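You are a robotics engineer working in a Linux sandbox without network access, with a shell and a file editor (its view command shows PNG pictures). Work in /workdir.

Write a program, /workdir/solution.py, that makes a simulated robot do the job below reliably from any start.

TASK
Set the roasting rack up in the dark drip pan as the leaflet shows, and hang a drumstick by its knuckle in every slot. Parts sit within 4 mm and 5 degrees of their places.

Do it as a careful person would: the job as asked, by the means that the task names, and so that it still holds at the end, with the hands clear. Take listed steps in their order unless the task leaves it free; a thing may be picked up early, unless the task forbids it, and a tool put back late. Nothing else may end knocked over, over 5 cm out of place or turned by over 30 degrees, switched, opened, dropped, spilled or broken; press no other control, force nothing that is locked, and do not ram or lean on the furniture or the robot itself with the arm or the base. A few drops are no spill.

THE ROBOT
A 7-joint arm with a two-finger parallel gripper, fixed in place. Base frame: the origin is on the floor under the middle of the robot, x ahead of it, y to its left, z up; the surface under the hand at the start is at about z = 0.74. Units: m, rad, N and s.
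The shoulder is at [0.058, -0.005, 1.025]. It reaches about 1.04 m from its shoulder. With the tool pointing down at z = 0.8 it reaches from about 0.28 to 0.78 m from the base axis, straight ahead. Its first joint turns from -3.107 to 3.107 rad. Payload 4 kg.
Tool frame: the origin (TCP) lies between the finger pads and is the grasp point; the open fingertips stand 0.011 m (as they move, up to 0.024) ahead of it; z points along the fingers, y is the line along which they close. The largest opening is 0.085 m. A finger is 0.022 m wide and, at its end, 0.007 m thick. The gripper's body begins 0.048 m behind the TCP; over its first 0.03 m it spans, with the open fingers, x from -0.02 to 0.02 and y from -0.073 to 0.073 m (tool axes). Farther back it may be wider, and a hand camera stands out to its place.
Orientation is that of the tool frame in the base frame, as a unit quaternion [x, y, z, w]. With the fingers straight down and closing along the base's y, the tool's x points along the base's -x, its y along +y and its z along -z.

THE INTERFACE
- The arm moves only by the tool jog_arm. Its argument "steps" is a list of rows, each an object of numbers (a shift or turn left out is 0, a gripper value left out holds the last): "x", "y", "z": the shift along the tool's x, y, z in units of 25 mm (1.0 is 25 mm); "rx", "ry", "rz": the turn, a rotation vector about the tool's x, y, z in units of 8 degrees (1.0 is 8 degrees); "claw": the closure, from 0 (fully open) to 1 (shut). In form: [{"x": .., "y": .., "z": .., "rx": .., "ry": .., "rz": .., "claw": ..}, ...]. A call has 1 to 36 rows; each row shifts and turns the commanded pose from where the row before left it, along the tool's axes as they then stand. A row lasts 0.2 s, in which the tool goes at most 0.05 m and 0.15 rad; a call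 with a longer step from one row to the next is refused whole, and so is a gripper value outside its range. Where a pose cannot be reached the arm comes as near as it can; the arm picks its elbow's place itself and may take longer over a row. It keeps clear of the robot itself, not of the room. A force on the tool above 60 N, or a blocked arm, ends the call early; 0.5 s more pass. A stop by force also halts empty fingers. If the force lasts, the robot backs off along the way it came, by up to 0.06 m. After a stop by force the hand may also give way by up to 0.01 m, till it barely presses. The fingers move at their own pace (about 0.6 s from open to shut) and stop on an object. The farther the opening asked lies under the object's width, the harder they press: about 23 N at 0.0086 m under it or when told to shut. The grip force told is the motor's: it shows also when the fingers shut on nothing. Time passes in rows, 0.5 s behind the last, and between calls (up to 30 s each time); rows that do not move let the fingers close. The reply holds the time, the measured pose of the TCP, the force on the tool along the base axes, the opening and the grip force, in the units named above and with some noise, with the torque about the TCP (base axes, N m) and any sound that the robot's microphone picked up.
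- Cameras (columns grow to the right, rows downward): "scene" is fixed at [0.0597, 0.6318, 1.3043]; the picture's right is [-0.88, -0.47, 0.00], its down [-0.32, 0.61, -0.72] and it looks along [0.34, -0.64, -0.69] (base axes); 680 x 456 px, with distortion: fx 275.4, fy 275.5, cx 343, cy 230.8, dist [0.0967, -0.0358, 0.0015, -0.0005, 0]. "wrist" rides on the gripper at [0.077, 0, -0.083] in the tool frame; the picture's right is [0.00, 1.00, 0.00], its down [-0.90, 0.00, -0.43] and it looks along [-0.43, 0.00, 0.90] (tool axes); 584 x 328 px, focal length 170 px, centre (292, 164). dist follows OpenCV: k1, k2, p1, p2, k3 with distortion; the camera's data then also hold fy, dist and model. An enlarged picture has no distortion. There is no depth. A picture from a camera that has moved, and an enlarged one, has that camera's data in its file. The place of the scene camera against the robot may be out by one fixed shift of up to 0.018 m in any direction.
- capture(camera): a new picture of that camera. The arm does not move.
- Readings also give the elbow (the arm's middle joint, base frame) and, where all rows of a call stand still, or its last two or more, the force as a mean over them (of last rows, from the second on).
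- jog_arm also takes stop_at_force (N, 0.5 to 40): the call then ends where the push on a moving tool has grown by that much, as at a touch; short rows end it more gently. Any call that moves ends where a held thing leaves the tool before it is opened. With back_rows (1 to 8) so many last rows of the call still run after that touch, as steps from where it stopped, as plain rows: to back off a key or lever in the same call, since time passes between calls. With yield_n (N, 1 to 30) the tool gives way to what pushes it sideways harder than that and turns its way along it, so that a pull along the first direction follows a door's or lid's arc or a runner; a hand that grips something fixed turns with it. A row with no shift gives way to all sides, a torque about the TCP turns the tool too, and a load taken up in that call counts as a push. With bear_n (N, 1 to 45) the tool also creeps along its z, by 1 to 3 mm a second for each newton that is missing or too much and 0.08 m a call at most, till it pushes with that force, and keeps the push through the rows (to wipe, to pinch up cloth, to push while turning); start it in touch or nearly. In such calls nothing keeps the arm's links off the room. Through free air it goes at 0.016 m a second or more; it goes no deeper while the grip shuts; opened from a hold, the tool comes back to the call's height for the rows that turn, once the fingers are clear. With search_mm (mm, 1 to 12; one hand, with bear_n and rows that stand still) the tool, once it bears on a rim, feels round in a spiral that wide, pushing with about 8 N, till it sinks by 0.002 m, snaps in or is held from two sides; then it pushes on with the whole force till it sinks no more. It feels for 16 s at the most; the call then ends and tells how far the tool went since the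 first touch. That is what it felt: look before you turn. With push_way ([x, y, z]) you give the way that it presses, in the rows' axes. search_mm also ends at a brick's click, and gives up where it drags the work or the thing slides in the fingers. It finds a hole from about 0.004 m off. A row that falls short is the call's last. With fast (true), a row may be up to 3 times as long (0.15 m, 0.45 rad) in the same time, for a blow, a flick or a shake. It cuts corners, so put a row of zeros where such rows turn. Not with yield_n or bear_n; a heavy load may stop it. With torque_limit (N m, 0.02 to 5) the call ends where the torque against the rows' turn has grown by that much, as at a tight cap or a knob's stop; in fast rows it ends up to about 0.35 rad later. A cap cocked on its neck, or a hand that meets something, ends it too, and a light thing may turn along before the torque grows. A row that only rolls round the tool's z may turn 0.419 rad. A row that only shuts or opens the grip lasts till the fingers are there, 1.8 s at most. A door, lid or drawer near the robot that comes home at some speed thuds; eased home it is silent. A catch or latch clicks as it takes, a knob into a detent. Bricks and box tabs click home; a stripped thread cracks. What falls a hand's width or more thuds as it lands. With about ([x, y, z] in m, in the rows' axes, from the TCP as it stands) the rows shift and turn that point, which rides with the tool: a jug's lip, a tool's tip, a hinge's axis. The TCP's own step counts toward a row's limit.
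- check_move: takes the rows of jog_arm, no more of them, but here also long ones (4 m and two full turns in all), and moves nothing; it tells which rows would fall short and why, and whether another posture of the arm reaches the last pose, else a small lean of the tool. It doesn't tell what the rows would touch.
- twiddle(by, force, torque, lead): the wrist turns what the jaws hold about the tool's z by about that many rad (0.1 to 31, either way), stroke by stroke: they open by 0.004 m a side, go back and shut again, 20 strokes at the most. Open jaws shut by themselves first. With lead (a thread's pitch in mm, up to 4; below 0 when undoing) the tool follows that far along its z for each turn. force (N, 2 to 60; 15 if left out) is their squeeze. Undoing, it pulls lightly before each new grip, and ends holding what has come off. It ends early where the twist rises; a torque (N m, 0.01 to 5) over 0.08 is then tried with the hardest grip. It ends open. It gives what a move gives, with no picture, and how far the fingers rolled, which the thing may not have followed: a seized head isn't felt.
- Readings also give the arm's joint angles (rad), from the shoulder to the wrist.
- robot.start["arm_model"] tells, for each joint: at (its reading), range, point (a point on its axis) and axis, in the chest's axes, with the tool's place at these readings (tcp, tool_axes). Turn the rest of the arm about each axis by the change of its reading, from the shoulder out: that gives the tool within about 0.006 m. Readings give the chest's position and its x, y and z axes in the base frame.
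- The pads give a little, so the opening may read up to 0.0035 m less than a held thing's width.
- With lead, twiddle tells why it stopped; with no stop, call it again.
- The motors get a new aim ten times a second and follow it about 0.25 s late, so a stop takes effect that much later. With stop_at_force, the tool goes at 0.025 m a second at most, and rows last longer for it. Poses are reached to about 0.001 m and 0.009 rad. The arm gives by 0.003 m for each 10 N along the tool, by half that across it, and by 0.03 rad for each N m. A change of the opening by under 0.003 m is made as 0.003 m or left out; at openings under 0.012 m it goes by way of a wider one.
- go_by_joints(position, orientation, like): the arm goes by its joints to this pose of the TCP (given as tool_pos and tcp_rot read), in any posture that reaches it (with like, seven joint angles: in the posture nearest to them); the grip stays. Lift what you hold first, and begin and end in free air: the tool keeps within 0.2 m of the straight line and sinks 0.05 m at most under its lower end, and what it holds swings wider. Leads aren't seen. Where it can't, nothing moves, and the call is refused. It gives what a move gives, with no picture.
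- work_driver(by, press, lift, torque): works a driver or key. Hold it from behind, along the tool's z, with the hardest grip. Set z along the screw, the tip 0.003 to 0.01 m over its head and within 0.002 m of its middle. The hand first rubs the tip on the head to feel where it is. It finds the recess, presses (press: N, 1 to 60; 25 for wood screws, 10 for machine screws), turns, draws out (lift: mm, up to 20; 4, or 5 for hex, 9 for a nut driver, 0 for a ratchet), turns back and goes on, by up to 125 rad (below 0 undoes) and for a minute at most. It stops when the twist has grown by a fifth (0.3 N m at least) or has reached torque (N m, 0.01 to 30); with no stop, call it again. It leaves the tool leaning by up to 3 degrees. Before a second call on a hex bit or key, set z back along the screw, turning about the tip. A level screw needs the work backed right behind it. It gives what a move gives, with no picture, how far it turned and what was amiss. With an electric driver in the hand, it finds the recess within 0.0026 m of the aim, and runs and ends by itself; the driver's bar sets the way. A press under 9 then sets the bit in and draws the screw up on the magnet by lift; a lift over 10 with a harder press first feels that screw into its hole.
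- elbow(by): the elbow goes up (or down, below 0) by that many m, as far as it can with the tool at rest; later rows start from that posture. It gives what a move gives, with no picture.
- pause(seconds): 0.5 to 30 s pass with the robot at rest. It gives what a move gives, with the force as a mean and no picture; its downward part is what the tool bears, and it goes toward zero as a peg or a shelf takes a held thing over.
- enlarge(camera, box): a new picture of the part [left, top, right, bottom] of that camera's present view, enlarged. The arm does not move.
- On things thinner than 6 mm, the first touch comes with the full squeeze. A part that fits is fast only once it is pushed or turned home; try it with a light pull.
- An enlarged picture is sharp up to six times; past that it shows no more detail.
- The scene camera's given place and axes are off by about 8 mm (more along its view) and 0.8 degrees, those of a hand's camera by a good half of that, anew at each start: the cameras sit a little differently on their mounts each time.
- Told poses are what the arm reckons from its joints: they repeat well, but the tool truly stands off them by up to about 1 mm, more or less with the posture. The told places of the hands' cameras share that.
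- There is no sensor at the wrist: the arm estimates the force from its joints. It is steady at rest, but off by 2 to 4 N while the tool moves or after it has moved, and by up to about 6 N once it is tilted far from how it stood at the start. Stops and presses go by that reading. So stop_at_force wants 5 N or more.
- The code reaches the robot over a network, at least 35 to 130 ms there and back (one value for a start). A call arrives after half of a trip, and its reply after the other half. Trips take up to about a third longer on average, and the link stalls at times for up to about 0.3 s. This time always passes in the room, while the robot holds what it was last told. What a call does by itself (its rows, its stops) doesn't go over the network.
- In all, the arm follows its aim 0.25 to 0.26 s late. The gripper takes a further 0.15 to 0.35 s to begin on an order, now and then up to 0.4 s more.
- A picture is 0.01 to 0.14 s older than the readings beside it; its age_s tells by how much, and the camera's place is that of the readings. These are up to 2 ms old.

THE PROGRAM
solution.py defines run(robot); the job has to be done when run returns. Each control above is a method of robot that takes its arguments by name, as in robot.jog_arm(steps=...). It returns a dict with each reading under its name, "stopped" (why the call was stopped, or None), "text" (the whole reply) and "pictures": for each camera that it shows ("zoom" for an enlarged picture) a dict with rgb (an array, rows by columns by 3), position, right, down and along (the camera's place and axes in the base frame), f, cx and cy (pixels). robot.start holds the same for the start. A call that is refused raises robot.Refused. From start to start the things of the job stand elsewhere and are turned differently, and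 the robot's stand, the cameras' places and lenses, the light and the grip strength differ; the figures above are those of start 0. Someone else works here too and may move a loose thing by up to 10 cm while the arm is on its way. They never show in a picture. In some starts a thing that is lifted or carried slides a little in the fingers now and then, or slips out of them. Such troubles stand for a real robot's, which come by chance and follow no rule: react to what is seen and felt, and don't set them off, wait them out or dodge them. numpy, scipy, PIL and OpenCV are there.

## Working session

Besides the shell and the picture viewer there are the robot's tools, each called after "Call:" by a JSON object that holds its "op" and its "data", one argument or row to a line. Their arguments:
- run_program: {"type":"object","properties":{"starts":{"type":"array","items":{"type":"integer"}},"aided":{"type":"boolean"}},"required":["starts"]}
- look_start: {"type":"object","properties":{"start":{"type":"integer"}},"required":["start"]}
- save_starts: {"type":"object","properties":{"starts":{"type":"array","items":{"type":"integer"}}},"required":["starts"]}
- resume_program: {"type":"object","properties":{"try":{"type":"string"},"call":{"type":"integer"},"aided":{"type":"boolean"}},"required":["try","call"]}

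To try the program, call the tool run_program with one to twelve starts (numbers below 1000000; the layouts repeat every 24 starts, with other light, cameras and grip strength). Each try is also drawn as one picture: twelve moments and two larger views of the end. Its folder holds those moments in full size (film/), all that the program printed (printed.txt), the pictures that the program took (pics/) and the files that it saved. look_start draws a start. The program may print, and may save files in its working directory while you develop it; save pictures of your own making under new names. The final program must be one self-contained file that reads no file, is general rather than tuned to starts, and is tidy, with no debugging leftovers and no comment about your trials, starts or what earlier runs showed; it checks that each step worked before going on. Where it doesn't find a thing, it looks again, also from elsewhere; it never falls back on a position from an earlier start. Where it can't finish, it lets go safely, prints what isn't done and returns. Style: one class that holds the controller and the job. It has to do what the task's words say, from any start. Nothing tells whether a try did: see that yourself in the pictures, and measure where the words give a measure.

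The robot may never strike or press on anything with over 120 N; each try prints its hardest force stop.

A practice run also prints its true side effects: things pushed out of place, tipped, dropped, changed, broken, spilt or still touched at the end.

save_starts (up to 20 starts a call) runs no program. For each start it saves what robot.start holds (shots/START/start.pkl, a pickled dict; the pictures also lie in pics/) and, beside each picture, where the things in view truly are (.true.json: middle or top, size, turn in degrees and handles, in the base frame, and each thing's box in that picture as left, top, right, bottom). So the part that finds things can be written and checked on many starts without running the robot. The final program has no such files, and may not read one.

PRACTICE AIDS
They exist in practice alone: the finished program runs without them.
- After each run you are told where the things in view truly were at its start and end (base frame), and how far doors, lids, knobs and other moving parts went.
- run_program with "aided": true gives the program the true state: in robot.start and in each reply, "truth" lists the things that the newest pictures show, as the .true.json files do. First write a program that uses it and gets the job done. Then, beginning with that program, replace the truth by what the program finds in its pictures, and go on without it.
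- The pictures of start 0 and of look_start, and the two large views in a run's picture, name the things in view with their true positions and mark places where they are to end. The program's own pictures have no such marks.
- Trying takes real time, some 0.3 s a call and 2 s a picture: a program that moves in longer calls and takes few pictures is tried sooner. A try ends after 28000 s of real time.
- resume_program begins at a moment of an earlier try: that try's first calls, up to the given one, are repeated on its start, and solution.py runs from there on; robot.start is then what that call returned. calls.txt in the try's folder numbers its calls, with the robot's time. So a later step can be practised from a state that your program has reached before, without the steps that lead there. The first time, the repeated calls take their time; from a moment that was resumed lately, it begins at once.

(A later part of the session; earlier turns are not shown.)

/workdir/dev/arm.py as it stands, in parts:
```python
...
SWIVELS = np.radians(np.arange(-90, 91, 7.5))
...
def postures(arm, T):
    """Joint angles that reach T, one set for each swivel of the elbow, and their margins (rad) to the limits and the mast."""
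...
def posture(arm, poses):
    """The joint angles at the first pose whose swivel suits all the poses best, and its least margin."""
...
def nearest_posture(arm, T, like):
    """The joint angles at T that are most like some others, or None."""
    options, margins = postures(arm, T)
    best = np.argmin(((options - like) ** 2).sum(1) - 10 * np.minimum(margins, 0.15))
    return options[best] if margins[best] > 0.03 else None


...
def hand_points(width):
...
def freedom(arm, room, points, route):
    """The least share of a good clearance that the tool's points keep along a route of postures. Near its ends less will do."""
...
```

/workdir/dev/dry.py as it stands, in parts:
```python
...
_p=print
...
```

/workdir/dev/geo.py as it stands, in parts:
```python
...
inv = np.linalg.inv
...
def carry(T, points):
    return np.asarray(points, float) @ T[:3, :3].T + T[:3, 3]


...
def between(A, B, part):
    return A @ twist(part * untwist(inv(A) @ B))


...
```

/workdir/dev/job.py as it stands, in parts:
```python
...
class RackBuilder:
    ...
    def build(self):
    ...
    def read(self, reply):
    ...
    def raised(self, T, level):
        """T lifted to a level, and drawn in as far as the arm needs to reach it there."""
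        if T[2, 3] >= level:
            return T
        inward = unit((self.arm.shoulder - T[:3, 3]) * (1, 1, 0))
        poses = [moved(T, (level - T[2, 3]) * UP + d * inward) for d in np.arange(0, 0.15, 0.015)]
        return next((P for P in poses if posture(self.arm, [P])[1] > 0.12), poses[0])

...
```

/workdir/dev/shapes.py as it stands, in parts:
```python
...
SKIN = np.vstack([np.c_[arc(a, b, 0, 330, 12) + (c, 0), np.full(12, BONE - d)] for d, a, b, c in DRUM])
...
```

```bash
cd /workdir && cat dev/log.py dev/mk.py dev/dry.py dev/off.py dev/ed.py dev/ev.sh dev/end.py dev/see.py; ls; ls runs 2>/dev/null | tail -20
```

```text
# ======================= DEV ONLY
import pickle,sys,time,traceback,builtins
LOG=open('log.txt','w'); np.set_printoptions(precision=1,suppress=True,linewidth=200)
def log(*a): builtins.print(*a,file=LOG,flush=True)
PRINTS=[]
def print(*a):
    PRINTS.append(' '.join(map(str,a))); log('PRINT',*a)
    if len(PRINTS)>14: raise KeyboardInterrupt
def truepose(t):
    c=np.array(t['centre'],float); T=shift(*c)@turn(UP,t['yaw']); n=t['name']
    if 'drumstick' in n and 'leaf' not in n: return T@turn(X,t['tilt'])@shift(0,0,0.0615-BONE)
    return T@shift(0,0,-.015 if 'pan' in n else -.0665 if 'leg' in n else -.0095 if 'plate' in n else .015 if 'stand' in n else 0)
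def er(A,B):
    return min((untwist(inv(A)@B@turn(UP,a))/MM_DEGREES for a in(0,180)),key=lambda e:np.abs(e[3:]).sum())
_fit,_best,_fitpan=fit,best_fit,fit_pan; DEPTH=[0]; J=[None]
NAMES={id(v):k for k,v in list(globals().items()) if isinstance(v,SimpleNamespace)}; NAMES.update({id(v):'STICK' for v in STICKS+[BRIGHT_STICK]})
TRUE={'RIM':'dark drip pan','STAND':'frame stand','FRAME':'steel leg frame','FRAME_END':'steel leg frame','PLATE':'slotted steel plate','STICK':'chicken drumstick','KNUCKLE':'chicken drumstick'}
def report(views,thing,T,s,extra=''):
    n=NAMES[id(thing)]; v=views[-1]; ts=[truepose(t)@(KNUCKLE_AT if n=='KNUCKLE' else np.eye(4)) for t in getattr(v,'truth',None) or [] if t['name']==TRUE[n]]
    if hasattr(v,'k'): J[0].fits.append((v.k,n,T,s))
    who=sys._getframe(2).f_code.co_name
    if who in('spot_sticks','fit_pan','fit_stick','<genexpr>') and n in('STICK','RIM') or (who=='find_knuckle' and s<.35): return
    log('    fit',getattr(v,'k','-'),n,who,'%.2f'%s,er(min(ts,key=lambda A:gap(A,T)[0]),T) if ts else T[:3,3]*1000,extra)
def fit(views,thing,T,*a):
    r=_fit(views,thing,T,*a)
    if not DEPTH[0]: report(views,thing,*r)
    return r
def best_fit(views,thing,*a):
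    DEPTH[0]+=1; r=_best(views,thing,*a); DEPTH[0]-=1; report(views,thing,*r); return r
_fs=fit_stick
def fit_stick(view,*a):
    DEPTH[0]+=1; r=_fs(view,*a); DEPTH[0]-=1; report([view],STICKS[0],*r); return r
def fit_pan(views,guess,loose=0.):
    r=_fitpan(views,guess,loose); report(views,RIM,r[0],r[2],untwist(r[1])/MM_DEGREES if loose else ''); return r
class Dev(RackBuilder):
    def read(s,reply):
        s.truth=reply.get('truth') or getattr(s,'truth',None); s.clock=reply['clock']; s.force=reply.get('gripper_force')
        s.calls=getattr(s,'calls',0)+1
        if reply.get('stopped') or reply.get('sound'): log('    STOP',s.clock,reply.get('stopped'),reply.get('sound',''))
        return super().read(reply)
    def look(s,*a,**k):
        v=super().look(*a,**k); v.truth=s.robot.last.get('truth'); v.k=len(s.pics); p=dict(s.robot.last['pictures'].get('zoom') or s.robot.last['pictures']['wrist'])
        p['jpg']=cv2.imencode('.png',p.pop('rgb'))[1]; p.update(T=s.tool,w=s.width,truth=v.truth,mount=s.mount,who=sys._getframe(1).f_code.co_name,call=s.robot.n); s.pics.append(p)
        if v.truth:
            for t in v.truth:
                same=[o for o in s.seen if o['name']==t['name']]
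                if same and t['centre'][2]<.8 and not s.held and min(np.linalg.norm(np.subtract(o['centre'],t['centre'])) for o in same)>.012 and ('drumstick' not in t['name'] or len(same)>=8): log('    MOVED',t['name'],t['centre'],t['yaw'],t['tilt'])
            s.seen+=[t for t in v.truth if t not in s.seen]
        return v
    def spot_sticks(s,v):
        super().spot_sticks(v); ts=[truepose(t) for t in v.truth or [] if t['name']=='chicken drumstick' and t['centre'][2]<.81]
        log('    sticks',v.k,len(s.lying),'true',len(ts),[int(1000*min(gap(T,A)[0] for A in s.lying)) for T in ts] if s.lying else '')
    def inspect(s):
        super().inspect(); log('    knuckles',*['%d,%d:'%(a,b*1000)+'%.1f/%.0f'%(1000*abs(K[0,3]),(np.degrees(np.arctan2(K[1,0],K[0,0]))+45)%180-45) for (a,b),K in s.hung.items()])
    def take(s,*a):
        super().take(*a); log('    took w %.1f F %s'%(s.width*1000,s.force))
    def measure_stick(s,v):
        super().measure_stick(v); log('    inhand',untwist(BELLY.grasp@inv(s.held.grasp))/MM_DEGREES)
    def plan_hang(s,side,y):
        d=super().plan_hang(side,y); S=inv(s.plate)@d@inv(s.held.grasp); log('    plan tilt %.0f roll %.0f m %.2f'%(np.degrees(np.arccos(S[2,2])),np.degrees(np.arcsin(S[1,1])),posture(s.arm,[d])[1])); return d
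    def grip(s,w):
        super().grip(w)
        if sys._getframe(1).f_code.co_name=='nudge' and s.force>3: log('    pinch w %.1f F %s'%(s.width*1000,s.force))
    def plan_pick(s,*a):
        p=super().plan_pick(*a); log('    pick',np.rint(1000*carry(inv(s.pan),p.stick[:3,3])),'handy' if p.handy else 'belly' if p.hold is BELLY else 'shank','lean %.0f'%np.degrees(np.arccos(-p.down[2,2]))); return p
    def check_plate(s):
        o=super().check_plate(); log('    plate off',o/MM_DEGREES); return o
def wrap(n):
    f=getattr(Dev,n)
    def g(s,*a,**k):
        log(n,[round(float(x),3) for x in a if isinstance(x,(int,float))],'t=%.0f call=%d'%(s.clock,s.robot.n)); 
        if n in('set_frame','set_plate','hang','set_knuckle','centre_plate'): s.states[s.robot.n]=pickle.dumps({k:getattr(s,k) for k in STATE})
        return f(s,*a,**k)
    setattr(Dev,n,g)
STATE='arm lens camera mount board pan stand plate spare_frames frames lying hung built'.split()
for n in 'survey set_frame pick_frame seat_frame set_plate pick_plate seat_plate hang set_knuckle nudge centre_plate put_down recover'.split(): wrap(n)
class Proxy:
    def __init__(s,r): s.r=r; s.n=0; s.start=r.start; s.Refused=r.Refused
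    def __getattr__(s,n):
        def f(**k):
            s.n+=1
            try: s.last=getattr(s.r,n)(**k)
            except s.Refused as e: log('    REFUSED',n,str(e)[:40],np.round(J[0].joints,2).tolist(),np.round(k.get('like',0),2).tolist(),bool(J[0].held)); raise
            return s.last
        return f
def run(robot):
    t=time.time(); s=Dev.__new__(Dev); J[0]=s; s.pics=[]; s.fits=[]; s.seen=[]; s.states={}
    try:
        if 'RESUME' in globals():
            s.robot=Proxy(robot); s.robot.n=RESUME[1]; s.held=s.way_out=None; s.built=True; s.patience=30; s.__dict__.update(pickle.loads(RESUME[0])); s.read(robot.start); exec(RESUME[2])
        else: s.__init__(Proxy(robot)); s.build()
    except KeyboardInterrupt: pass
    except Exception: builtins.print(traceback.format_exc())
    finally:
        builtins.print(' | '.join(p.replace('Trouble with ','') for p in PRINTS)[:400])
        log('END t=%.0f calls=%d pics=%d real=%.0f cpu=%.0f'%(s.clock,s.robot.n,len(s.pics),time.time()-t,time.process_time()))
        pickle.dump(dict(pics=s.pics,fits=s.fits,states=s.states),open('ex.pkl','wb'))
# mk.py [log [RUN CALL CODE]]
import sys,pickle,glob
a=sys.argv[1:]; parts=['geo','shapes','vis','arm','job']+a[:1]
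s=''.join(open('/workdir/dev/%s.py'%f).read().rstrip('\n').lstrip('\n')+'\n\n\n' for f in parts).rstrip('\n')+'\n'
if len(a)>1:
    st=pickle.load(open(sorted(glob.glob('/workdir/runs/%s*/ex.pkl'%a[1]))[-1],'rb'))['states']
    if int(a[2]) not in st: print('states',list(st))
    s+='RESUME=%r\n'%((st[int(a[2])],int(a[2]),a[3]),)
open('/workdir/solution.py','w').write(s); compile(s,'solution.py','exec'); print(len(s.splitlines()),'lines')
# dry.py [starts]: kinematics-only dry run with perfect seeing
import sys; A=sys.argv[1:]
exec(open('/workdir/dev/off.py').read())
import json,time
class Fake:
    class Refused(Exception): pass
class Dry(RackBuilder):
    def __init__(s,k,pan=None):
        r=Fake(); r.start=pickle.load(open('/workdir/shots/%d/start.pkl'%k,'rb')); super().__init__(r)
        t=json.load(open(glob.glob('/workdir/shots/%d/**/*scene*.true.json'%k,recursive=True)[0])); t=t if isinstance(t,list) else t['things']
        P=truepose([x for x in t if x['name']=='dark drip pan'][0]); L=inv(P)@truepose([x for x in t if x['name']=='slotted steel plate'][0])
        s.P=P if pan is None else shift(*pan,BOARD)@turn(UP,-45.5); s.L=s.P@L; s.out=[]; s.where=''; s.sw=0; s.kn={}; s.carry=0
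    def note(s,m): s.out.append('%s:%s'%(s.where,m))
    def attempt(s,name,step,*a,tries=1):
        s.where=step.__name__+''.join('%+d'%(x*1000 if abs(x)<.5 else x) for x in a)
        try: step(*a); return True
        except RuntimeError as e: s.note(e); s.held=None; return name!='x'
    def swing(s,q):
        d=np.abs(q-s.joints).max(); s.sw+=d
        if s.held and d>2: s.note('swing %.1f'%d)
        for p in np.linspace(s.joints,q,10):
            e=s.arm.lengths[0]*np.sin(p[1])*np.array([np.cos(p[0]),np.sin(p[0])]); m=np.linalg.norm(s.arm.shoulder[:2]+np.linspace(0,e,12)-MAST,axis=1).min()
            if m<.085: s.note('mast %.3f'%m); break
        s.joints=q; s.tool=tool_at(s.arm,q)
    def jog(s,*way,**k):
        for T in way:
            o,m=postures(s.arm,T); i=np.argmin(((o-s.joints)**2).sum(1)-10*np.minimum(m,.05))
            if m[i]<0 or np.abs(o[i]-s.joints).max()>1: s.note('jog m %.2f d %.1f'%(m[i],np.abs(o[i]-s.joints).max()))
            s.joints=o[i]; s.tool=T
        return 'touch' if k.get('stop_at_force') else None
    def grip(s,w): s.width=w
    def take(s,thing,body,opening,widths): s.width=np.mean(widths); s.held=SimpleNamespace(grasp=inv(thing)@s.tool,body=body,least_width=0,home=thing)
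    def look(s,*a): v=s.lens; v.pose=s.tool@s.camera; return v
    def survey(s):
        s.face(s.P,.42); s.board=s.pan=s.P
        for x,d,y in((0.2,0.36,0),(0,0.24,80),(0,0.42,0),(0,0.24,-80),(-0.24,0.36,0)): s.face(s.P@shift(x),d,y) or s.note('face')
        s.lying=[s.P@shift(side*.21,y)@turn(UP,-90*side+a)@LYING for side in(-1,1) for y,a in((-.113,3),(-.039,0),(.036,-5),(.113,0))]
    def spot_pan(s,v): return True
    def fit_frame(s,v,f): return f,1
    def spot_stand(s,v):
        if s.stand is None: s.stand=s.P@shift(.35,.03,.03); s.spare_frames=[s.stand@shift(0,y,-.025) for y in(.04,-.04)]
        return True
    def spot_plate(s,v):
        if s.plate is None: s.plate=s.L
        return True
    def spot_sticks(s,v): pass
    def follow_plate(s,v): return True
    def measure_plate(s): pass
    def measure_stick(s,v): pass
    def find_knuckle(s,side,y):
        n=s.kn[side,y]=s.kn.get((side,y),0)+1; s.hung[side,y]=shift(side*.036,y,KNUCKLE_Z)@turn(UP,(-90*side+12*(-1)**int(y>0)) if n<2 else 0); return True
    def plan_hang(s,side,y):
        d=super().plan_hang(side,y); S=inv(s.plate)@d@inv(s.held.grasp); s.tilts=getattr(s,'tilts',{}); s.tilts[side,y]='%.0f/%.0f'%(np.degrees(np.arccos(S[2,2])),np.degrees(np.arcsin(S[1,1]))); return d
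def fit(views,thing,T,*a): return T,1
def best_fit(views,thing,G,*a): return G[0],1
def fit_pan(views,T,**k): return T,np.eye(4),20
def hide(*a): pass
_p=print
def print(*a): pass
for a in A:
    k,*pan=a.split(','); t=time.time(); s=Dry(int(k),tuple(map(float,pan)) or None); s.build(); _p(a,s.P[:2,3],'sw %.0f'%s.sw,' '.join(s.tilts.values()),'%.0fs'%(time.time()-t),*s.out,sep=' | ')
# offline: exec this; S(run, call) gives a RackBuilder with that saved state
__name__='x'; exec(open('/workdir/dev/see.py').read()); exec(open('/workdir/dev/job.py').read())
def S(D,call):
    s=RackBuilder.__new__(RackBuilder); s.__dict__.update(pickle.loads(D['states'][call])); s.held=None; s.tool=np.eye(4); s.width=.05; return s
def sub(f,a,b,n=1):
    p='/workdir/dev/%s.py'%f; s=open(p).read()
    assert s.count(a)>=1,('missing',a[:60]); assert n!=1 or s.count(a)==1,('many',a[:60])
    open(p,'w').write(s.replace(a,b))
def method(f,name,new):
    """replace a def (any indent) by new text ('' deletes)"""
    import re
    p='/workdir/dev/%s.py'%f; s=open(p).read()
    m=re.search(r'^( *)def %s\('%name,s,re.M); ind=m.group(1)
    e=re.search(r'\n+(?=^ {0,%d}\S)'%len(ind),s[m.end():],re.M); end=m.end()+e.start() if e else len(s)
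    if new: s=s[:m.start()]+new.strip('\n')+s[end:]
    else: s=s[:m.start()]+s[end:].lstrip('\n')
    open(p,'w').write(s)
#!/bin/bash
# ev.sh RUNGLOB [maxlines]: events of dev runs
for d in /workdir/runs/$1*; do echo "== $(basename $d) $(tail -1 $d/log.txt | cut -c1-80)"; awk '/^[a-z_]+ \[/{ if($1!="recover"&&$1!="nudge"&&$1!="put_down")cur=$0} /PRINT|STOP|MOVED|REFUSED/{ if($0~/STOP/ && $0~/a touch|has grown|push on/) next; if(cur!=last){printf "\n%s: ",cur; last=cur}; s=$0; sub(/^ +/,"",s); sub(/; the commanded.*/,"",s); sub(/PRINT Trouble with [^:]*: /,"",s); sub(/stopped in row/,"row",s); sub(/chicken /,"",s); printf "%s | ",s}' $d/log.txt | cut -c1-230 | tail -n +2 | head -${2:-12}; echo; done
# end.py RUN... : final state in pan axes from the last pictures' truth
import sys; runs=sys.argv[1:]; __name__='x'; exec(open('/workdir/dev/see.py').read())
for r in runs:
  for d in sorted(glob.glob('/workdir/runs/%s*/'%r)):
    D=pickle.load(open(d+'ex.pkl','rb')); last={}
    if not D['pics'][-1]['truth']: continue
    for p in D['pics']:
        for n in {t['name'] for t in p['truth']}: last[n]=[t for t in p['truth'] if t['name']==n]
    P=truepose(last['dark drip pan'][0]); c=lambda t:np.rint(1000*carry(inv(P),t['centre'])).astype(int)
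    print(d.split('/')[-2],'plate',c(last['slotted steel plate'][0]),'frames',*[c(t) for t in last['steel leg frame']],'sticks',' '.join('%d/%d'%tuple(c(t)[:2])+('' if abs(c(t)[2]-82)<3 and t['tilt']<4 else '!z%d t%d'%(c(t)[2],t['tilt'])) for t in sorted(last['chicken drumstick'],key=lambda t:(c(t)[0]>0,-c(t)[1]))))
# see.py RUN cols scale k1 k2 ... : pictures of a dev run with their fits drawn
import pickle,sys,glob
for f in ('geo','shapes','vis','arm'): exec(open('/workdir/dev/%s.py'%f).read())
sys.path.insert(0,'/workdir/dev')
from mont import mont
np.set_printoptions(precision=2,suppress=True,linewidth=170)
def load(r): return pickle.load(open(sorted(glob.glob('/workdir/runs/%s*/ex.pkl'%r))[-1],'rb'))
def V(p,mount=None,hand=True):
    p=dict(p,rgb=cv2.imdecode(p['jpg'],1))
    v=make_view(p,p['mount'] if mount is None else mount,[carry(p['T'],[(x,*q) for x in sp for q in o]) for o,sp in hand_parts(p['w'])[:12]] if hand else []); v.rgb=p['rgb']; v.truth=p['truth']; return v
STICK=STICKS[0]
def draw(v,items,scale=1):
    im=cv2.resize(v.rgb,None,fx=scale,fy=scale,interpolation=cv2.INTER_CUBIC)
    for k,(sh,T) in enumerate(items):
        p,_=sh.outline(carry(inv(T),v.pose[:3,3]))
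        if len(p):
          for q in (project(v,carry(T,p))[0]+.5)*scale-.5:
            if np.abs(q).max()<5000: cv2.circle(im,tuple(np.int32(q*8).tolist()),7,((255,0,0),(0,0,255),(255,0,255))[k%3],-1,cv2.LINE_AA,3)
    return im
def truepose(t):
    c=np.array(t['centre'],float); T=shift(*c)@turn(UP,t['yaw']); n=t['name']
    if 'drumstick' in n and 'leaf' not in n: return T@turn(X,t['tilt'])@shift(0,0,0.0615-BONE)
    return T@shift(0,0,-.015 if 'pan' in n else -.0665 if 'leg' in n else -.0095 if 'plate' in n else .015 if 'stand' in n else 0)
def truth(v,name): return [truepose(t) for t in v.truth if t['name']==name]
def er(A,B): return min((untwist(inv(A)@B@turn(UP,a))/MM_DEGREES for a in(0,180)),key=lambda e:np.abs(e[3:]).sum())
if __name__=='__main__':
    ims=[]; D=None
    for k in sys.argv[4:]:
        if D is None or ':' in k: D=load(k.split(':')[0] if ':' in k else sys.argv[1])
        k=int(k.split(':')[-1]); im=draw(V(D['pics'][k]),[(globals()[n],T) for j,n,T,s in D['fits'] if j==k and s>.3],float(sys.argv[3]))
        cv2.putText(im,str(k),(4,16),0,.55,(255,255,0),2); ims.append(im)
    mont(ims,'/workdir/m1.png',int(sys.argv[2]),1)
dev
m1.png
m2.png
m3.png
pics
runs
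shots
solution.py
start0
015_start7
016_start7
017_start7
018_start7
019_start7
020_start7
021_start0
021_start1
021_start2
021_start3
021_start4
021_start5
022_start0
022_start3
022_start4
022_start5
022_start6
022_start8
023_start0
023_start4
```

```bash
cd /workdir && cat > /tmp/d1.py <<'EOF'
import sys; sys.argv=['x']
exec(open('/workdir/dev/dry.py').read())
class D2(Dry):
    def travel(s,goal,*then):
        try: super().travel(goal,*then)
        except RuntimeError as e:
            room, points = s.room(), hand_points(s.width)[::3]
            if s.held: points = np.vstack([points, carry(inv(s.held.grasp), s.held.body)])
            last, margin = posture(s.arm, [goal, *then])
            _p(s.where,'from',np.round(s.joints,2),'to',np.round(last,2),margin, s.tool[:3,3],goal[:3,3])
            for level, legs in itertools.product((0.0, 0.9, 0.94, 0.98, 1.03, 1.09, 1.15), (1, 3)):
                start, end = s.raised(s.tool, level), s.raised(goal, level)
                stops = [(start, 0)] * (start is not s.tool) + [(between(start, end, k / legs), k / legs) for k in range(1, legs)]
                stops += [(end, 1)] * (end is not goal)
                route = [nearest_posture(s.arm, T, s.joints + part * (last - s.joints)) for T, part in stops] + [last]
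                _p(level,legs,[q is not None for q in route], freedom(s.arm, room, points, [s.joints, *route]) if all(q is not None for q in route) else None)
            raise KeyboardInterrupt
s=D2(0)
try: s.build()
except KeyboardInterrupt: pass
EOF
python /tmp/d1.py
```

```text
hang-1+84 from [ 0.72  0.76 -0.    1.34 -0.2   1.05 -1.4 ] to [ 1.16  1.16 -0.    2.23  2.11  1.52  2.79] 0.2671660323165792 [0.45 0.41 0.86] [0.49 0.31 0.83]
0.0 1 [True] -0.4789900374942624
0.0 3 [True, False, True] None
0.9 1 [True, True, True] -0.23981512708310815
0.9 3 [True, True, False, True, True] None
0.94 1 [True, True, True] -0.23592712803775262
0.94 3 [True, True, False, True, True] None
0.98 1 [True, True, True] -0.05949817905865018
0.98 3 [True, True, False, True, True] None
1.03 1 [True, False, True] None
1.03 3 [True, True, True, False, True] None
1.09 1 [True, False, True] None
1.09 3 [True, True, True, False, True] None
1.15 1 [True, False, True] None
1.15 3 [True, True, True, False, True] None
```

```bash
cd /workdir && cat >> /tmp/d1.py <<'EOF'
class D3(Dry):
    def travel(s,goal,*then):
        if s.held and s.held.body is SKIN and s.where.startswith('hang-1+84'):
            for T in (s.tool,goal,*then):
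                q,m=postures(s.arm,T); _p('pose',T[:3,3],T[:3,2],T[:3,0]); 
                for a,b,c in zip(np.degrees(SWIVELS),q,m):
                    if c>-.2:_p(int(a),np.round(b,2),round(c,2))
            raise KeyboardInterrupt
        super().travel(goal,*then)
s=D3(0)
try: s.build()
except KeyboardInterrupt: pass
_p(s.arm.limits)
EOF
python /tmp/d1.py | tail -n +16
```

```text
pose [0.45 0.41 0.86] [-0.12  0.12 -0.98] [ 0.7  -0.7  -0.17]
-90 [ 1.29  1.36  1.7   1.34 -1.51  1.88 -0.73] 0.16
-82 [ 1.29  1.29  1.6   1.34 -1.42  1.79 -0.74] 0.26
-75 [ 1.29  1.22  1.48  1.34 -1.33  1.7  -0.75] 0.32
-67 [ 1.28  1.15  1.37  1.34 -1.24  1.61 -0.78] 0.33
-59 [ 1.26  1.09  1.25  1.34 -1.15  1.52 -0.81] 0.34
-52 [ 1.23  1.02  1.12  1.34 -1.05  1.44 -0.86] 0.35
-45 [ 1.19  0.96  0.99  1.34 -0.95  1.36 -0.91] 0.37
-37 [ 1.14  0.91  0.85  1.34 -0.84  1.29 -0.97] 0.4
-29 [ 1.07  0.86  0.69  1.34 -0.73  1.22 -1.04] 0.43
-22 [ 1.    0.82  0.53  1.34 -0.61  1.16 -1.11] 0.45
-14 [ 0.91  0.79  0.36  1.34 -0.48  1.12 -1.2 ] 0.48
-7 [ 0.81  0.77  0.18  1.34 -0.34  1.08 -1.3 ] 0.5
0 [ 0.72  0.76 -0.    1.34 -0.2   1.05 -1.4 ] 0.52
7 [ 0.62  0.77 -0.18  1.34 -0.06  1.04 -1.51] 0.53
14 [ 0.52  0.79 -0.36  1.34  0.09  1.04 -1.61] 0.53
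22 [ 0.43  0.82 -0.53  1.34  0.24  1.06 -1.72] 0.53
29 [ 0.36  0.86 -0.69  1.34  0.38  1.09 -1.82] 0.53
37 [ 0.29  0.91 -0.85  1.34  0.51  1.13 -1.91] 0.53
45 [ 0.24  0.96 -0.99  1.34  0.64  1.18 -2.  ] 0.53
52 [ 0.2   1.02 -1.12  1.34  0.76  1.24 -2.07] 0.53
59 [ 0.17  1.09 -1.25  1.34  0.87  1.3  -2.14] 0.53
67 [ 0.15  1.15 -1.37  1.34  0.98  1.38 -2.2 ] 0.53
75 [ 0.14  1.22 -1.48  1.34  1.08  1.46 -2.25] 0.53
82 [ 0.14  1.29 -1.6   1.34  1.17  1.54 -2.29] 0.5
90 [ 0.14  1.36 -1.7   1.34  1.26  1.63 -2.32] 0.41
pose [0.49 0.31 0.83] [ 0.98  0.1  -0.18] [ 0.19 -0.12  0.97]
-82 [2.   1.76 1.18 2.23 2.77 0.41 1.48] -0.19
-75 [1.96 1.67 1.09 2.23 2.55 0.47 1.75] -0.16
-67 [1.91 1.59 1.01 2.23 2.39 0.55 1.96] -0.11
-59 [1.86 1.51 0.92 2.23 2.28 0.64 2.12] -0.07
-52 [1.79 1.43 0.82 2.23 2.2  0.74 2.25] -0.03
-45 [1.72 1.37 0.72 2.23 2.15 0.85 2.35] 0.03
-37 [1.64 1.31 0.61 2.23 2.12 0.96 2.44] 0.09
-29 [1.56 1.26 0.5  2.23 2.1  1.07 2.52] 0.15
-22 [1.47 1.21 0.38 2.23 2.09 1.18 2.59] 0.21
-14 [1.37 1.18 0.26 2.23 2.09 1.29 2.66] 0.28
-7 [1.27 1.16 0.13 2.23 2.1  1.41 2.72] 0.3
0 [ 1.16  1.16 -0.    2.23  2.11  1.52  2.79] 0.27
7 [ 1.06  1.16 -0.13  2.23  2.13  1.63  2.85] 0.2
14 [ 0.95  1.18 -0.26  2.23  2.16  1.74  2.93] 0.13
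22 [ 0.86  1.21 -0.38  2.23  2.2   1.84  3.  ] 0.05
29 [ 0.76  1.26 -0.5   2.23  2.25  1.94  3.08] -0.03
37 [ 0.68  1.31 -0.61  2.23  2.31  2.04 -3.11] -0.05
45 [ 0.6   1.37 -0.72  2.23  2.38  2.13 -3.  ] -0.09
52 [ 0.53  1.43 -0.82  2.23  2.47  2.22 -2.89] -0.18
pose [0.53 0.27 0.82] [ 0.98  0.1  -0.18] [ 0.19 -0.12  0.97]
-90 [1.86 1.89 1.2  2.26 2.9  0.59 1.28] -0.08
-82 [1.82 1.8  1.13 2.26 2.74 0.63 1.49] -0.04
-75 [1.77 1.71 1.05 2.26 2.61 0.69 1.68] -0.01
-67 [1.72 1.63 0.96 2.26 2.5  0.76 1.85] 0.03
-59 [1.66 1.55 0.88 2.26 2.42 0.84 1.99] 0.07
-52 [1.6  1.48 0.79 2.26 2.36 0.93 2.11] 0.12
-45 [1.53 1.42 0.69 2.26 2.32 1.02 2.22] 0.18
-37 [1.45 1.36 0.59 2.26 2.29 1.12 2.32] 0.23
-29 [1.36 1.31 0.48 2.26 2.27 1.22 2.41] 0.27
-22 [1.27 1.27 0.36 2.26 2.27 1.32 2.5 ] 0.27
-14 [1.17 1.24 0.25 2.26 2.27 1.42 2.58] 0.27
-7 [1.07 1.22 0.12 2.26 2.28 1.51 2.67] 0.27
0 [ 0.97  1.22 -0.    2.26  2.3   1.61  2.75] 0.27
7 [ 0.87  1.22 -0.12  2.26  2.32  1.71  2.84] 0.22
14 [ 0.76  1.24 -0.25  2.26  2.36  1.8   2.93] 0.12
22 [ 0.67  1.27 -0.36  2.26  2.4   1.89  3.03] 0.03
29 [ 0.58  1.31 -0.48  2.26  2.46  1.98  3.13] -0.08
37 [ 0.49  1.36 -0.59  2.26  2.53  2.05 -3.04] -0.01
45 [ 0.41  1.42 -0.69  2.26  2.61  2.12 -2.91] -0.08
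52 [ 0.34  1.48 -0.79  2.26  2.7   2.19 -2.77] -0.14
59 [ 0.27  1.55 -0.88  2.26  2.81  2.23 -2.62] -0.19
[[-3.05  3.05]
 [-2.2   2.2 ]
 [-3.05  3.05]
 [ 0.03  2.53]
 [-3.05  3.05]
 [-2.04  2.04]
 [-3.05  3.05]]
```

```bash
cd /workdir && cat dev/sl.py; python dev/sl.py 022 2>&1 | cut -c1-400; python dev/sl.py 021 2>&1 | cut -c1-400; grep -n -m30 "" runs/022_start0/log.txt | tail -16 | cut -c1-150
```

```text
exec(open('/workdir/dev/off.py').read())
import sys
for r in sys.argv[1:]:
    D=load(r); print('==',r); line=''
    for k,p in enumerate(D['pics'][:140]):
        G=inv(p['T']); t=p['truth']
        def near(n): return min([truepose(x) for x in t if x['name']==n],key=lambda T:gap(T,p['T'])[0],default=None)
        if p['who'] in('pick_stick','hang') and .038<p['w']<.047:
            T=near('chicken drumstick'); A=G@T
            if p['who']=='pick_stick': line+='\n %d'%k
            line+=' [%s x%.0f z%.0f p%.0f]'%(p['who'][0],1000*A[0,3],1000*A[2,3],np.degrees(np.arctan2(A[2,2],A[0,2])))
        elif p['who']=='measure_frame':
            x=min([x for x in t if x['name']=='steel leg frame'],key=lambda x:np.linalg.norm(np.subtract(x['centre'],p['T'][:3,3]))); line+=' F%s t%.0f'%(np.rint(1000*carry(G,x['centre'])).astype(int),x['tilt'])
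        elif p['who']=='measure_plate':
            x=[x for x in t if x['name']=='slotted steel plate'][0]; line+=' P%s t%.0f'%(np.rint(1000*carry(G,x['centre'])).astype(int),x['tilt'])
    print(line)
== 022
 F[25 -1 38] t0
== 021
 F[24  0 38] t0 F[22  0 37] t0 P[-6  0 20] t1 P[-6  0 20] t0 P[-6  0 19] t0
 25 [p x1 z12 p-4] [h x-0 z12 p-4] [h x-1 z12 p-4]
 31 [p x0 z11 p-4] [h x1 z11 p-4] [h x0 z12 p-4]
 37 [p x1 z12 p-3]
 40 [p x0 z11 p-4] [h x1 z11 p-3]
 44 [p x1 z12 p-3] [h x1 z10 p3] [h x1 z11 p-3]
 51 [p x0 z12 p-4] [h x1 z15 p10] [h x0 z13 p11]
 56 [p x0 z12 p-4] [h x0 z12 p-1] [h x0 z12 p0]
 61 [p x1 z12 p-4] [h x0 z11 p-3] [h x1 z11 p-3]
 66 [p x-1 z10 p-4] [h x-1 z12 p-1] [h x-0 z12 p-2]
 74 [p x0 z13 p-8] [h x0 z12 p-5] [h x1 z11 p-4]
15:    fit 9 FRAME fit_frame 0.74 [-0.4  2.  -0.5  1.8 -0.  -0.3] 
16:    fit 9 FRAME fit_frame 0.67 [-0.2  1.7 -0.5  1.3 -0.  -0.5] 
17:    took w 6.8 F 22.7
18:seat_frame [1.0] t=55 call=24
19:    fit 10 FRAME_END measure_frame 0.87 [ 0.6 -0.  -1.1 -0.2  1.  -0.1] 
20:    fit 10 RIM measure_frame 0.89 [-0.6  1.5  0.   0.   0.  -0.4] 
21:    fit 11 RIM spot_pan 0.92 [-0.1  1.7  0.   0.   0.  -0.2] 
22:    fit 11 RIM spot_pan 4.00 [-0.2  1.3  0.   0.   0.  -0.1] 
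23:    fit 11 FRAME fit_frame 0.66 [ 0.6  0.8  0.5  0.1 -0.  -0.1] 
24:set_frame [-1.0] t=72 call=35
25:pick_frame [] t=74 call=36
26:    fit 12 STAND spot_stand 0.91 [ 1.   1.5  0.   0.   0.  -0.2] 
27:    fit 12 FRAME fit_frame 0.26 [ 1.2 82.3 -0.4 -1.7  0.  -0.2] 
28:    fit 12 FRAME fit_frame 0.79 [ 0.8  2.5 -0.5  2.  -0.  -0.2] 
29:    fit 13 STAND spot_stand 0.90 [ 0.5  1.   0.   0.   0.  -0.4] 
30:    fit 13 FRAME fit_frame 0.19 [ 0.6 82.  -0.5 -2.   0.  -0.3] 
```

```bash
cd /workdir && ls runs/022_start8 runs/022_start8/film; sed -n 1,200p runs/022_start8/log.txt | grep -n -A14 "set_frame \[-1" | head -40 | cut -c1-170; sed -n 30,62p runs/022_start8/calls.txt | cut -c1-160
```

```text
runs/022_start8:
calls.txt
ex.pkl
film
film.png
log.txt
pics
printed.txt
solution.py

runs/022_start8/film:
00_0s.png
01_6s.png
02_19s.png
03_44s.png
04_56s.png
05_69s.png
06_82s.png
07_97s.png
08_111s.png
09_134s.png
10_155s.png
11_173s.png
24:set_frame [-1.0] t=69 call=36
25-pick_frame [] t=71 call=37
26-    fit 12 STAND spot_stand 0.88 [ 1.   0.4 -0.1  0.   0.   0. ] 
27-    fit 12 FRAME fit_frame 0.30 [ 1.  82.  -0.6 -1.8  0.   0.1] 
28-    fit 12 FRAME fit_frame 0.77 [ 0.8  1.9 -0.6  2.  -0.   0.1] 
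29-    fit 13 STAND spot_stand 0.91 [-0.1 -0.3 -0.1  0.   0.  -0.1] 
30-    fit 13 FRAME fit_frame 0.15 [ 0.1 81.5 -0.6 -2.4  0.  -0.2] 
31-    fit 13 FRAME fit_frame 0.71 [-0.3  1.1 -0.6  1.8 -0.  -0.1] 
32-    took w 6.9 F 21.2
33-seat_frame [-1.0] t=85 call=45
34-    STOP 87.6 the held thing left the tool; the commanded pose is now the measured one 
35-PRINT Trouble with the near frame: it slipped out of the fingers
36-recover [] t=88 call=46
37:set_frame [-1.0] t=88 call=46
38-pick_frame [] t=89 call=47
39-    MOVED steel leg frame [0.483, 0.179, 0.003] 96.0 90
40-    fit 14 STAND spot_stand 0.91 [ 0.5  0.5 -0.1  0.   0.  -0.1] 
41-    fit 14 FRAME fit_frame 0.31 [350.8 -51.7   1.4  -1.7   0.   -0.1] 
42-    fit 14 FRAME fit_frame 0.28 [ 350.7 -132.     1.4   -3.     0.     0. ] 
43-    fit 15 STAND spot_stand 0.87 [ 0.3  0.6 -0.1  0.   0.  -0.1] 
44-    fit 15 FRAME fit_frame 0.19 [350.8 -51.5   1.4  -3.5   0.   -0.1] 
45-    fit 15 FRAME fit_frame 0.33 [ 350.4 -131.6    1.4    3.3   -0.    -0.1] 
46-    fit 16 STAND spot_stand 0.97 [ 0.5  1.  -0.1  0.   0.   0.1] 
47-    fit 16 FRAME fit_frame 0.17 [350.6 -51.3   1.4  -0.7  -0.    0.1] 
48-    fit 16 FRAME fit_frame 0.24 [ 350.8 -131.3    1.4   -0.9   -0.     0.1] 
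49-    fit 17 STAND spot_stand 0.82 [ 0.5  0.6 -0.1  0.   0.  -0. ] 
50-    fit 17 FRAME fit_frame 0.32 [350.8 -51.7   1.4  -1.7   0.   -0. ] 
51-    fit 17 FRAME fit_frame 0.35 [ 350.7 -131.5    1.4   -0.7    0.    -0. ] 
--
54:set_frame [-1.0] t=110 call=55
55-pick_frame [] t=111 call=56
56-    fit 18 STAND spot_stand 0.89 [ 1.   0.3 -0.1  0.   0.  -0.2] 
57-    fit 18 FRAME fit_frame 0.28 [351.4 -52.    1.4  -1.9   0.   -0.1] 
58-    fit 18 FRAME fit_frame 0.29 [ 351.1 -132.     1.4   -0.1    0.    -0.2] 
59-    fit 19 STAND spot_stand 0.88 [ 0.4  0.8 -0.1  0.   0.  -0.2] 
60-    fit 19 FRAME fit_frame 0.18 [350.8 -51.3   1.4  -3.4   0.   -0.2] 
61-    fit 19 FRAME fit_frame 0.34 [ 350.3 -131.3    1.4    3.4   -0.    -0.2] 
62-    fit 20 STAND spot_stand 0.96 [ 0.7  0.9 -0.1  0.   0.   0.1] 
63-    fit 20 FRAME fit_frame 0.18 [350.9 -51.2   1.4  -0.3  -0.    0.1] 
64-    fit 20 FRAME fit_frame 0.23 [ 351.  -131.4    1.4   -0.9   -0.     0.1] 
30 60.7 s jog_arm
31 62.7 s jog_arm
32 64.5 s jog_arm
33 66.0 s go_by_joints
34 67.7 s go_by_joints
35 69.2 s go_by_joints
36 69.3 s enlarge
37 70.7 s jog_arm
38 74.8 s go_by_joints
39 74.9 s capture
40 78.3 s go_by_joints
41 78.4 s enlarge
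42 79.3 s jog_arm
43 82.0 s jog_arm
44 83.2 s jog_arm
45 84.6 s jog_arm
46 87.6 s go_by_joints
47 88.9 s jog_arm
48 92.1 s go_by_joints
49 92.2 s capture
50 96.6 s go_by_joints
51 96.7 s capture
52 105.2 s go_by_joints
53 105.3 s capture
54 110.0 s go_by_joints
55 110.1 s capture
56 111.0 s jog_arm
57 113.0 s go_by_joints
58 113.2 s capture
59 117.6 s go_by_joints
60 117.7 s capture
61 126.1 s go_by_joints
62 126.2 s capture
```

```bash
cd /workdir && python dev/sl.py 022_start0 022_start3 022_start4 022_start5 022_start6 021_start0 021_start1 021_start2 021_start3 021_start4 2>&1 | cut -c1-200; bash dev/ev.sh 022 6
```

```text
== 022_start0
 F[23  0 36] t0 F[41  0 65] t1 F[41  1 65] t2 F[24  0 37] t0 P[-4  0 20] t0 P[-5  0 20] t0 P[-5  0 19] t0
 30 [p x-1 z17 p24] [h x-2 z17 p24] [h x-1 z16 p24]
 44 [p x-1 z12 p-4] [h x-0 z13 p-4] [h x-0 z12 p-4]
 58 [p x1 z12 p-4] [h x-3 z12 p-3] [h x-2 z12 p-3]
 101 [p x0 z12 p-4] [h x1 z12 p-3] [h x-1 z9 p-14]
 134 [p x0 z12 p-4] [h x1 z12 p-3] [h x-0 z8 p-13]
== 022_start3
 F[25  1 38] t0 F[25  1 38] t1 P[-4 -1 20] t10 P[-4  0 19] t0 P[-4  0 19] t0
 24 [p x1 z11 p-4] [h x1 z11 p-2] [h x2 z11 p-1]
 29 [p x2 z12 p-4] [h x2 z12 p-3] [h x2 z12 p-4]
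 34 [p x1 z12 p-4] [h x1 z12 p-3] [h x1 z12 p-3]
 48 [p x0 z12 p-4] [h x0 z11 p-4] [h x1 z12 p-4]
 83 [p x-3 z19 p33]
 99 [p x1 z12 p-8] [h x1 z11 p-6] [h x1 z12 p-7]
 104 [p x-0 z11 p-8] [h x0 z11 p-7] [h x0 z11 p-7]
 109 [p x0 z12 p-8] [h x0 z13 p2] [h x1 z13 p2]
 114 [p x1 z13 p-6] [h x1 z11 p-4] [h x0 z12 p-4]
== 022_start4
 F[25  1 37] t0 F[25  1 37] t0 P[-4  0 19] t0 P[-5  0 18] t0 P[-4  0 19] t0
 26 [p x2 z12 p-4] [h x1 z11 p-2] [h x1 z11 p-0]
 40 [p x0 z11 p-4] [h x0 z12 p-3] [h x1 z11 p-3]
 54 [p x1 z12 p-4] [h x1 z12 p-3] [h x1 z11 p-4]
 96 [p x1 z12 p-4] [h x1 z12 p-4] [h x1 z10 p-13]
 128 [p x1 z12 p-4] [h x1 z12 p-3] [h x-0 z9 p-11]
== 022_start5
 F[24  0 37] t0 F[25  0 37] t0 P[-5 -1 18] t1 P[-5  0 19] t1 P[-5  0 18] t0
 28 [p x1 z13 p-4] [h x1 z12 p-4] [h x1 z11 p-1]
 53 [p x0 z11 p-4] [h x1 z11 p-4] [h x1 z12 p-4]
 67 [p x-0 z12 p-3] [h x1 z12 p-3] [h x1 z11 p-4]
 72 [p x1 z12 p-4] [h x1 z12 p-2] [h x1 z12 p-3]
 115 [p x1 z12 p-8] [h x0 z11 p-6] [h x-1 z12 p-7]
 120 [p x1 z12 p-7] [h x1 z10 p-2] [h x1 z12 p-7]
 125 [p x-0 z11 p-7] [h x-1 z12 p-6] [h x-0 z12 p-6]
 130 [p x-0 z13 p-8] [h x-0 z12 p-7] [h x0 z12 p-6]
== 022_start6
 F[24  0 38] t0 F[25  0 37] t0 P[-5 -1 19] t0 P[-5  0 19] t0 P[-5 -1 19] t0
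 24 [p x-0 z13 p-4] [h x-0 z11 p-3]
 37 [p x0 z12 p-4] [h x-0 z12 p-3] [h x-0 z12 p-3]
 42 [p x0 z12 p-4] [h x-1 z10 p-4] [h x-1 z11 p-3]
 56 [p x0 z12 p-4] [h x0 z12 p-3] [h x-0 z12 p-3]
 99 [p x0 z12 p-4] [h x-0 z12 p-4] [h x-1 z10 p-12]
 132 [p x0 z11 p-4] [h x-0 z11 p-4] [h x-0 z9 p-13]
== 021_start0
 F[23  0 39] t3 F[24  0 40] t4 P[-5  0 18] t0 P[-5  0 18] t1 P[-5  0 18] t0
 24 [p x1 z12 p-4]
 27 [p x0 z12 p-4] [h x-0 z12 p-3] [h x0 z12 p-3]
 34 [p x1 z12 p-3]
 37 [p x1 z11 p-4] [h x1 z11 p-3] [h x1 z11 p-3]
 43 [p x1 z11 p-4] [h x2 z11 p-4] [h x1 z11 p-3]
 49 [p x-0 z10 p-4]
== 021_start1
 F[24 -1 38] t0 F[23  0 37] t0 P[-5  0 19] t0 P[-5  0 20] t0 P[-5  0 20] t0
 25 [p x-1 z11 p-4] [h x-0 z10 p-3] [h x-1 z10 p-3]
 30 [p x1 z11 p-4] [h x1 z11 p-4] [h x1 z12 p-3]
 35 [p x1 z12 p-4] [h x0 z12 p-3] [h x0 z12 p-3]
 40 [p x0 z12 p-4] [h x0 z11 p-4]
 45 [p x-1 z12 p-4] [h x-0 z12 p-3]
 51 [p x-0 z12 p-4] [h x-0 z12 p-3] [h x-0 z12 p-3]
 58 [p x0 z12 p-4] [h x-0 z11 p-3] [h x-1 z11 p-3]
 101 [p x0 z11 p-8] [h x0 z11 p-7]
 107 [p x0 z13 p-8] [h x1 z12 p-7]
 112 [p x1 z11 p-7] [h x-0 z11 p-6] [h x0 z12 p-6]
 117 [p x0 z12 p-8] [h x-1 z11 p-6]
 121 [p x-0 z11 p-8] [h x-1 z11 p-7] [h x-1 z10 p-7]
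 126 [p x0 z12 p-8] [h x1 z12 p-7]
 131 [p x-0 z12 p-8] [h x-1 z11 p-7] [h x-1 z13 p-8]
== 021_start2
 F[24  0 38] t0 F[24  0 38] t0 P[-5  0 19] t0 P[-7 -1 26] t1 P[-7  0 25] t0
 24 [p x0 z11 p-4] [h x1 z11 p-3] [h x0 z11 p-3]
 29 [p x1 z12 p-4] [h x1 z11 p-2] [h x1 z11 p-3]
 35 [p x1 z13 p-1] [h x0 z12 p1] [h x1 z12 p0]
 40 [p x1 z11 p-3] [h x1 z10 p-3] [h x1 z11 p-3]
 46 [p x-0 z11 p-4] [h x-1 z10 p-1] [h x-2 z11 p-2]
 54 [p x-1 z11 p-8] [h x-0 z10 p-6] [h x-0 z11 p-6]
 59 [p x-0 z12 p-8] [h x-0 z11 p-6] [h x0 z11 p-6]
 64 [p x0 z12 p-8] [h x0 z12 p-6] [h x-0 z11 p-7]
 69 [p x1 z11 p-8] [h x-0 z10 p-7] [h x0 z10 p-7]
== 021_start3
 F[25  1 37] t0 F[25  1 38] t0 P[-4 -1 18] t10 P[-3  0 18] t1 P[-3  0 18] t0
 24 [p x1 z10 p-4] [h x0 z11 p-3] [h x0 z9 p-12]
 29 [p x2 z11 p-4] [h x1 z11 p-0] [h x1 z11 p1]
 34 [p x2 z10 p-3] [h x2 z12 p1] [h x1 z11 p1]
 40 [p x1 z11 p-4]
 44 [p x-0 z13 p-4] [h x1 z11 p-2] [h x1 z11 p-3]
 49 [p x-0 z10 p-3] [h x-0 z11 p1] [h x0 z12 p0]
 54 [p x-1 z12 p-4] [h x0 z11 p-2] [h x-0 z11 p-1]
 59 [p x1 z11 p-4] [h x1 z12 p-3] [h x1 z12 p-3]
== 021_start4
 F[25  1 37] t0 F[24  0 40] t4 P[-5  0 19] t1 P[-5  0 19] t0 P[-5  0 22] t0
 34 [p x1 z14 p7]
 37 [p x1 z11 p-4] [h x1 z8 p7] [h x1 z12 p-2]
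 42 [p x1 z10 p-3]
 45 [p x1 z12 p-4]
 48 [p x1 z11 p-4] [h x1 z7 p8] [h x0 z11 p-3]
 55 [p x1 z11 p-4]
 59 [p x1 z12 p-4] [h x-1 z10 p1] [h x-1 z10 p1]
== 022_start0 END t=2047 calls=884 pics=330 real=1969 cpu=326
seat_frame [-1.0] t=88 call=44: STOP 96.9 row 4: the force on the tool changed by as much as was asked | the arm fell short | the arm fell short | the arm fell short | the arm fell short | 
pick_plate [] t=143 call=79: STOP 161.1 row 5: the held thing left the tool | it slipped out of the fingers | 
seat_plate [] t=175 call=96: STOP 187.2 row 7: the force on the tool changed by as much as was asked | 
hang [-1.0, -0.028] t=335 call=180: it doesn't hang in its slot | 
hang [-1.0, -0.028] t=398 call=221: REFUSED go_by_joints it found no way there; nothing moved [0.84, -0.01, -0.02, 2.13, -0.44, 0.72, 1.0] [1.76, 0.45, 0.0, 1.52, 0.46, 1.29, -1.92] False | REFUSED go_by_joints it found no way the
hang [-1.0, -0.028] t=612 call=316: REFUSED go_by_joints it found no way there; nothing moved [0.86, -0.01, 0.0, 2.13, -0.44, 0.71, 1.0] [1.76, 0.45, 0.0, 1.52, 0.46, 1.29, -1.92] False | REFUSED go_by_joints it found no way there

== 022_start3 END t=973 calls=559 pics=157 real=948 cpu=80
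seat_frame [1.0] t=49 call=24: the arm fell short | 
seat_plate [] t=118 call=63: STOP 126.3 row 6: the force on the tool changed by as much as was asked | 
hang [1.0, 0.084] t=524 call=304: it can't be hung as it is held | MOVED drumstick [0.423, 0.496, 0.77] 43.0 96 | 
centre_plate [] t=947 call=542: PRINT Done: the rack stands and eight drumsticks hang in it. | 

== 022_start4 END t=2969 calls=1249 pics=529 real=2760 cpu=488
seat_plate [] t=144 call=68: STOP 152.9 row 7: the force on the tool changed by as much as was asked | 
hang [-1.0, 0.084] t=181 call=85: REFUSED go_by_joints it found no way there; nothing moved [1.8, 0.85, 1.33, 1.86, -0.45, 0.38, -0.85] [1.73, 0.88, 1.11, 2.03, 0.89, 0.54, 0.99] True | REFUSED go_by_joints it found no way there; 
hang [-1.0, -0.028] t=314 call=165: it doesn't hang in its slot | 
hang [-1.0, -0.028] t=372 call=206: it slid in the fingers | 
hang [-1.0, -0.028] t=564 call=281: REFUSED go_by_joints it found no way there; nothing moved [1.84, 0.98, 1.03, 2.06, 0.13, 0.44, -1.82] [1.96, 1.53, 1.09, 1.95, 0.3, 0.47, -2.22] True | REFUSED go_by_joints it found no way there
hang [-1.0, -0.028] t=760 call=372: it slid in the fingers | 

== 022_start5 END t=1154 calls=622 pics=200 real=1146 cpu=84
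seat_frame [-1.0] t=84 call=45: STOP 93.5 row 10: the force on the tool changed by as much as was asked | 
seat_plate [] t=119 call=64: STOP 126.4 row 6: the force on the tool changed by as much as was asked | 
hang [-1.0, 0.028] t=293 call=144: STOP 315.6 row 6: the held thing left the tool | it slipped out of the fingers | 
centre_plate [] t=1041 call=568: PRINT Not done: 3 of the drumsticks. | 

== 022_start6 END t=3356 calls=1380 pics=566 real=3053 cpu=524
seat_frame [1.0] t=49 call=24: STOP 57.4 row 10: the force on the tool changed by as much as was asked | 
seat_frame [-1.0] t=80 call=45: STOP 89.1 row 10: the force on the tool changed by as much as was asked | 
seat_plate [] t=115 call=66: STOP 122.2 row 6: the force on the tool changed by as much as was asked | 
hang [-1.0, 0.084] t=149 call=82: REFUSED go_by_joints it found no way there; nothing moved [1.74, 1.0, 0.63, 1.47, 0.46, 0.82, -2.12] [2.02, 1.39, 0.9, 1.62, 0.69, 0.71, -2.43] True | REFUSED go_by_joints it found no way there; n
hang [-1.0, -0.028] t=300 call=186: it doesn't hang in its slot | 
hang [-1.0, -0.028] t=357 call=227: it slid in the fingers | 

== 022_start8 END t=173 calls=82 pics=30 real=155 cpu=10
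seat_frame [-1.0] t=85 call=45: STOP 87.6 the held thing left the tool | it slipped out of the fingers | 
pick_frame [] t=89 call=47: MOVED steel leg frame [0.483, 0.179, 0.003] 96.0 90 | no frame shows in the stand | 
pick_frame [] t=111 call=56: no frame shows in the stand | 
pick_frame [] t=132 call=65: no frame shows in the stand | 
pick_frame [] t=153 call=74: no frame shows in the stand | PRINT Not done: the near frame and all that follows it. | 
```

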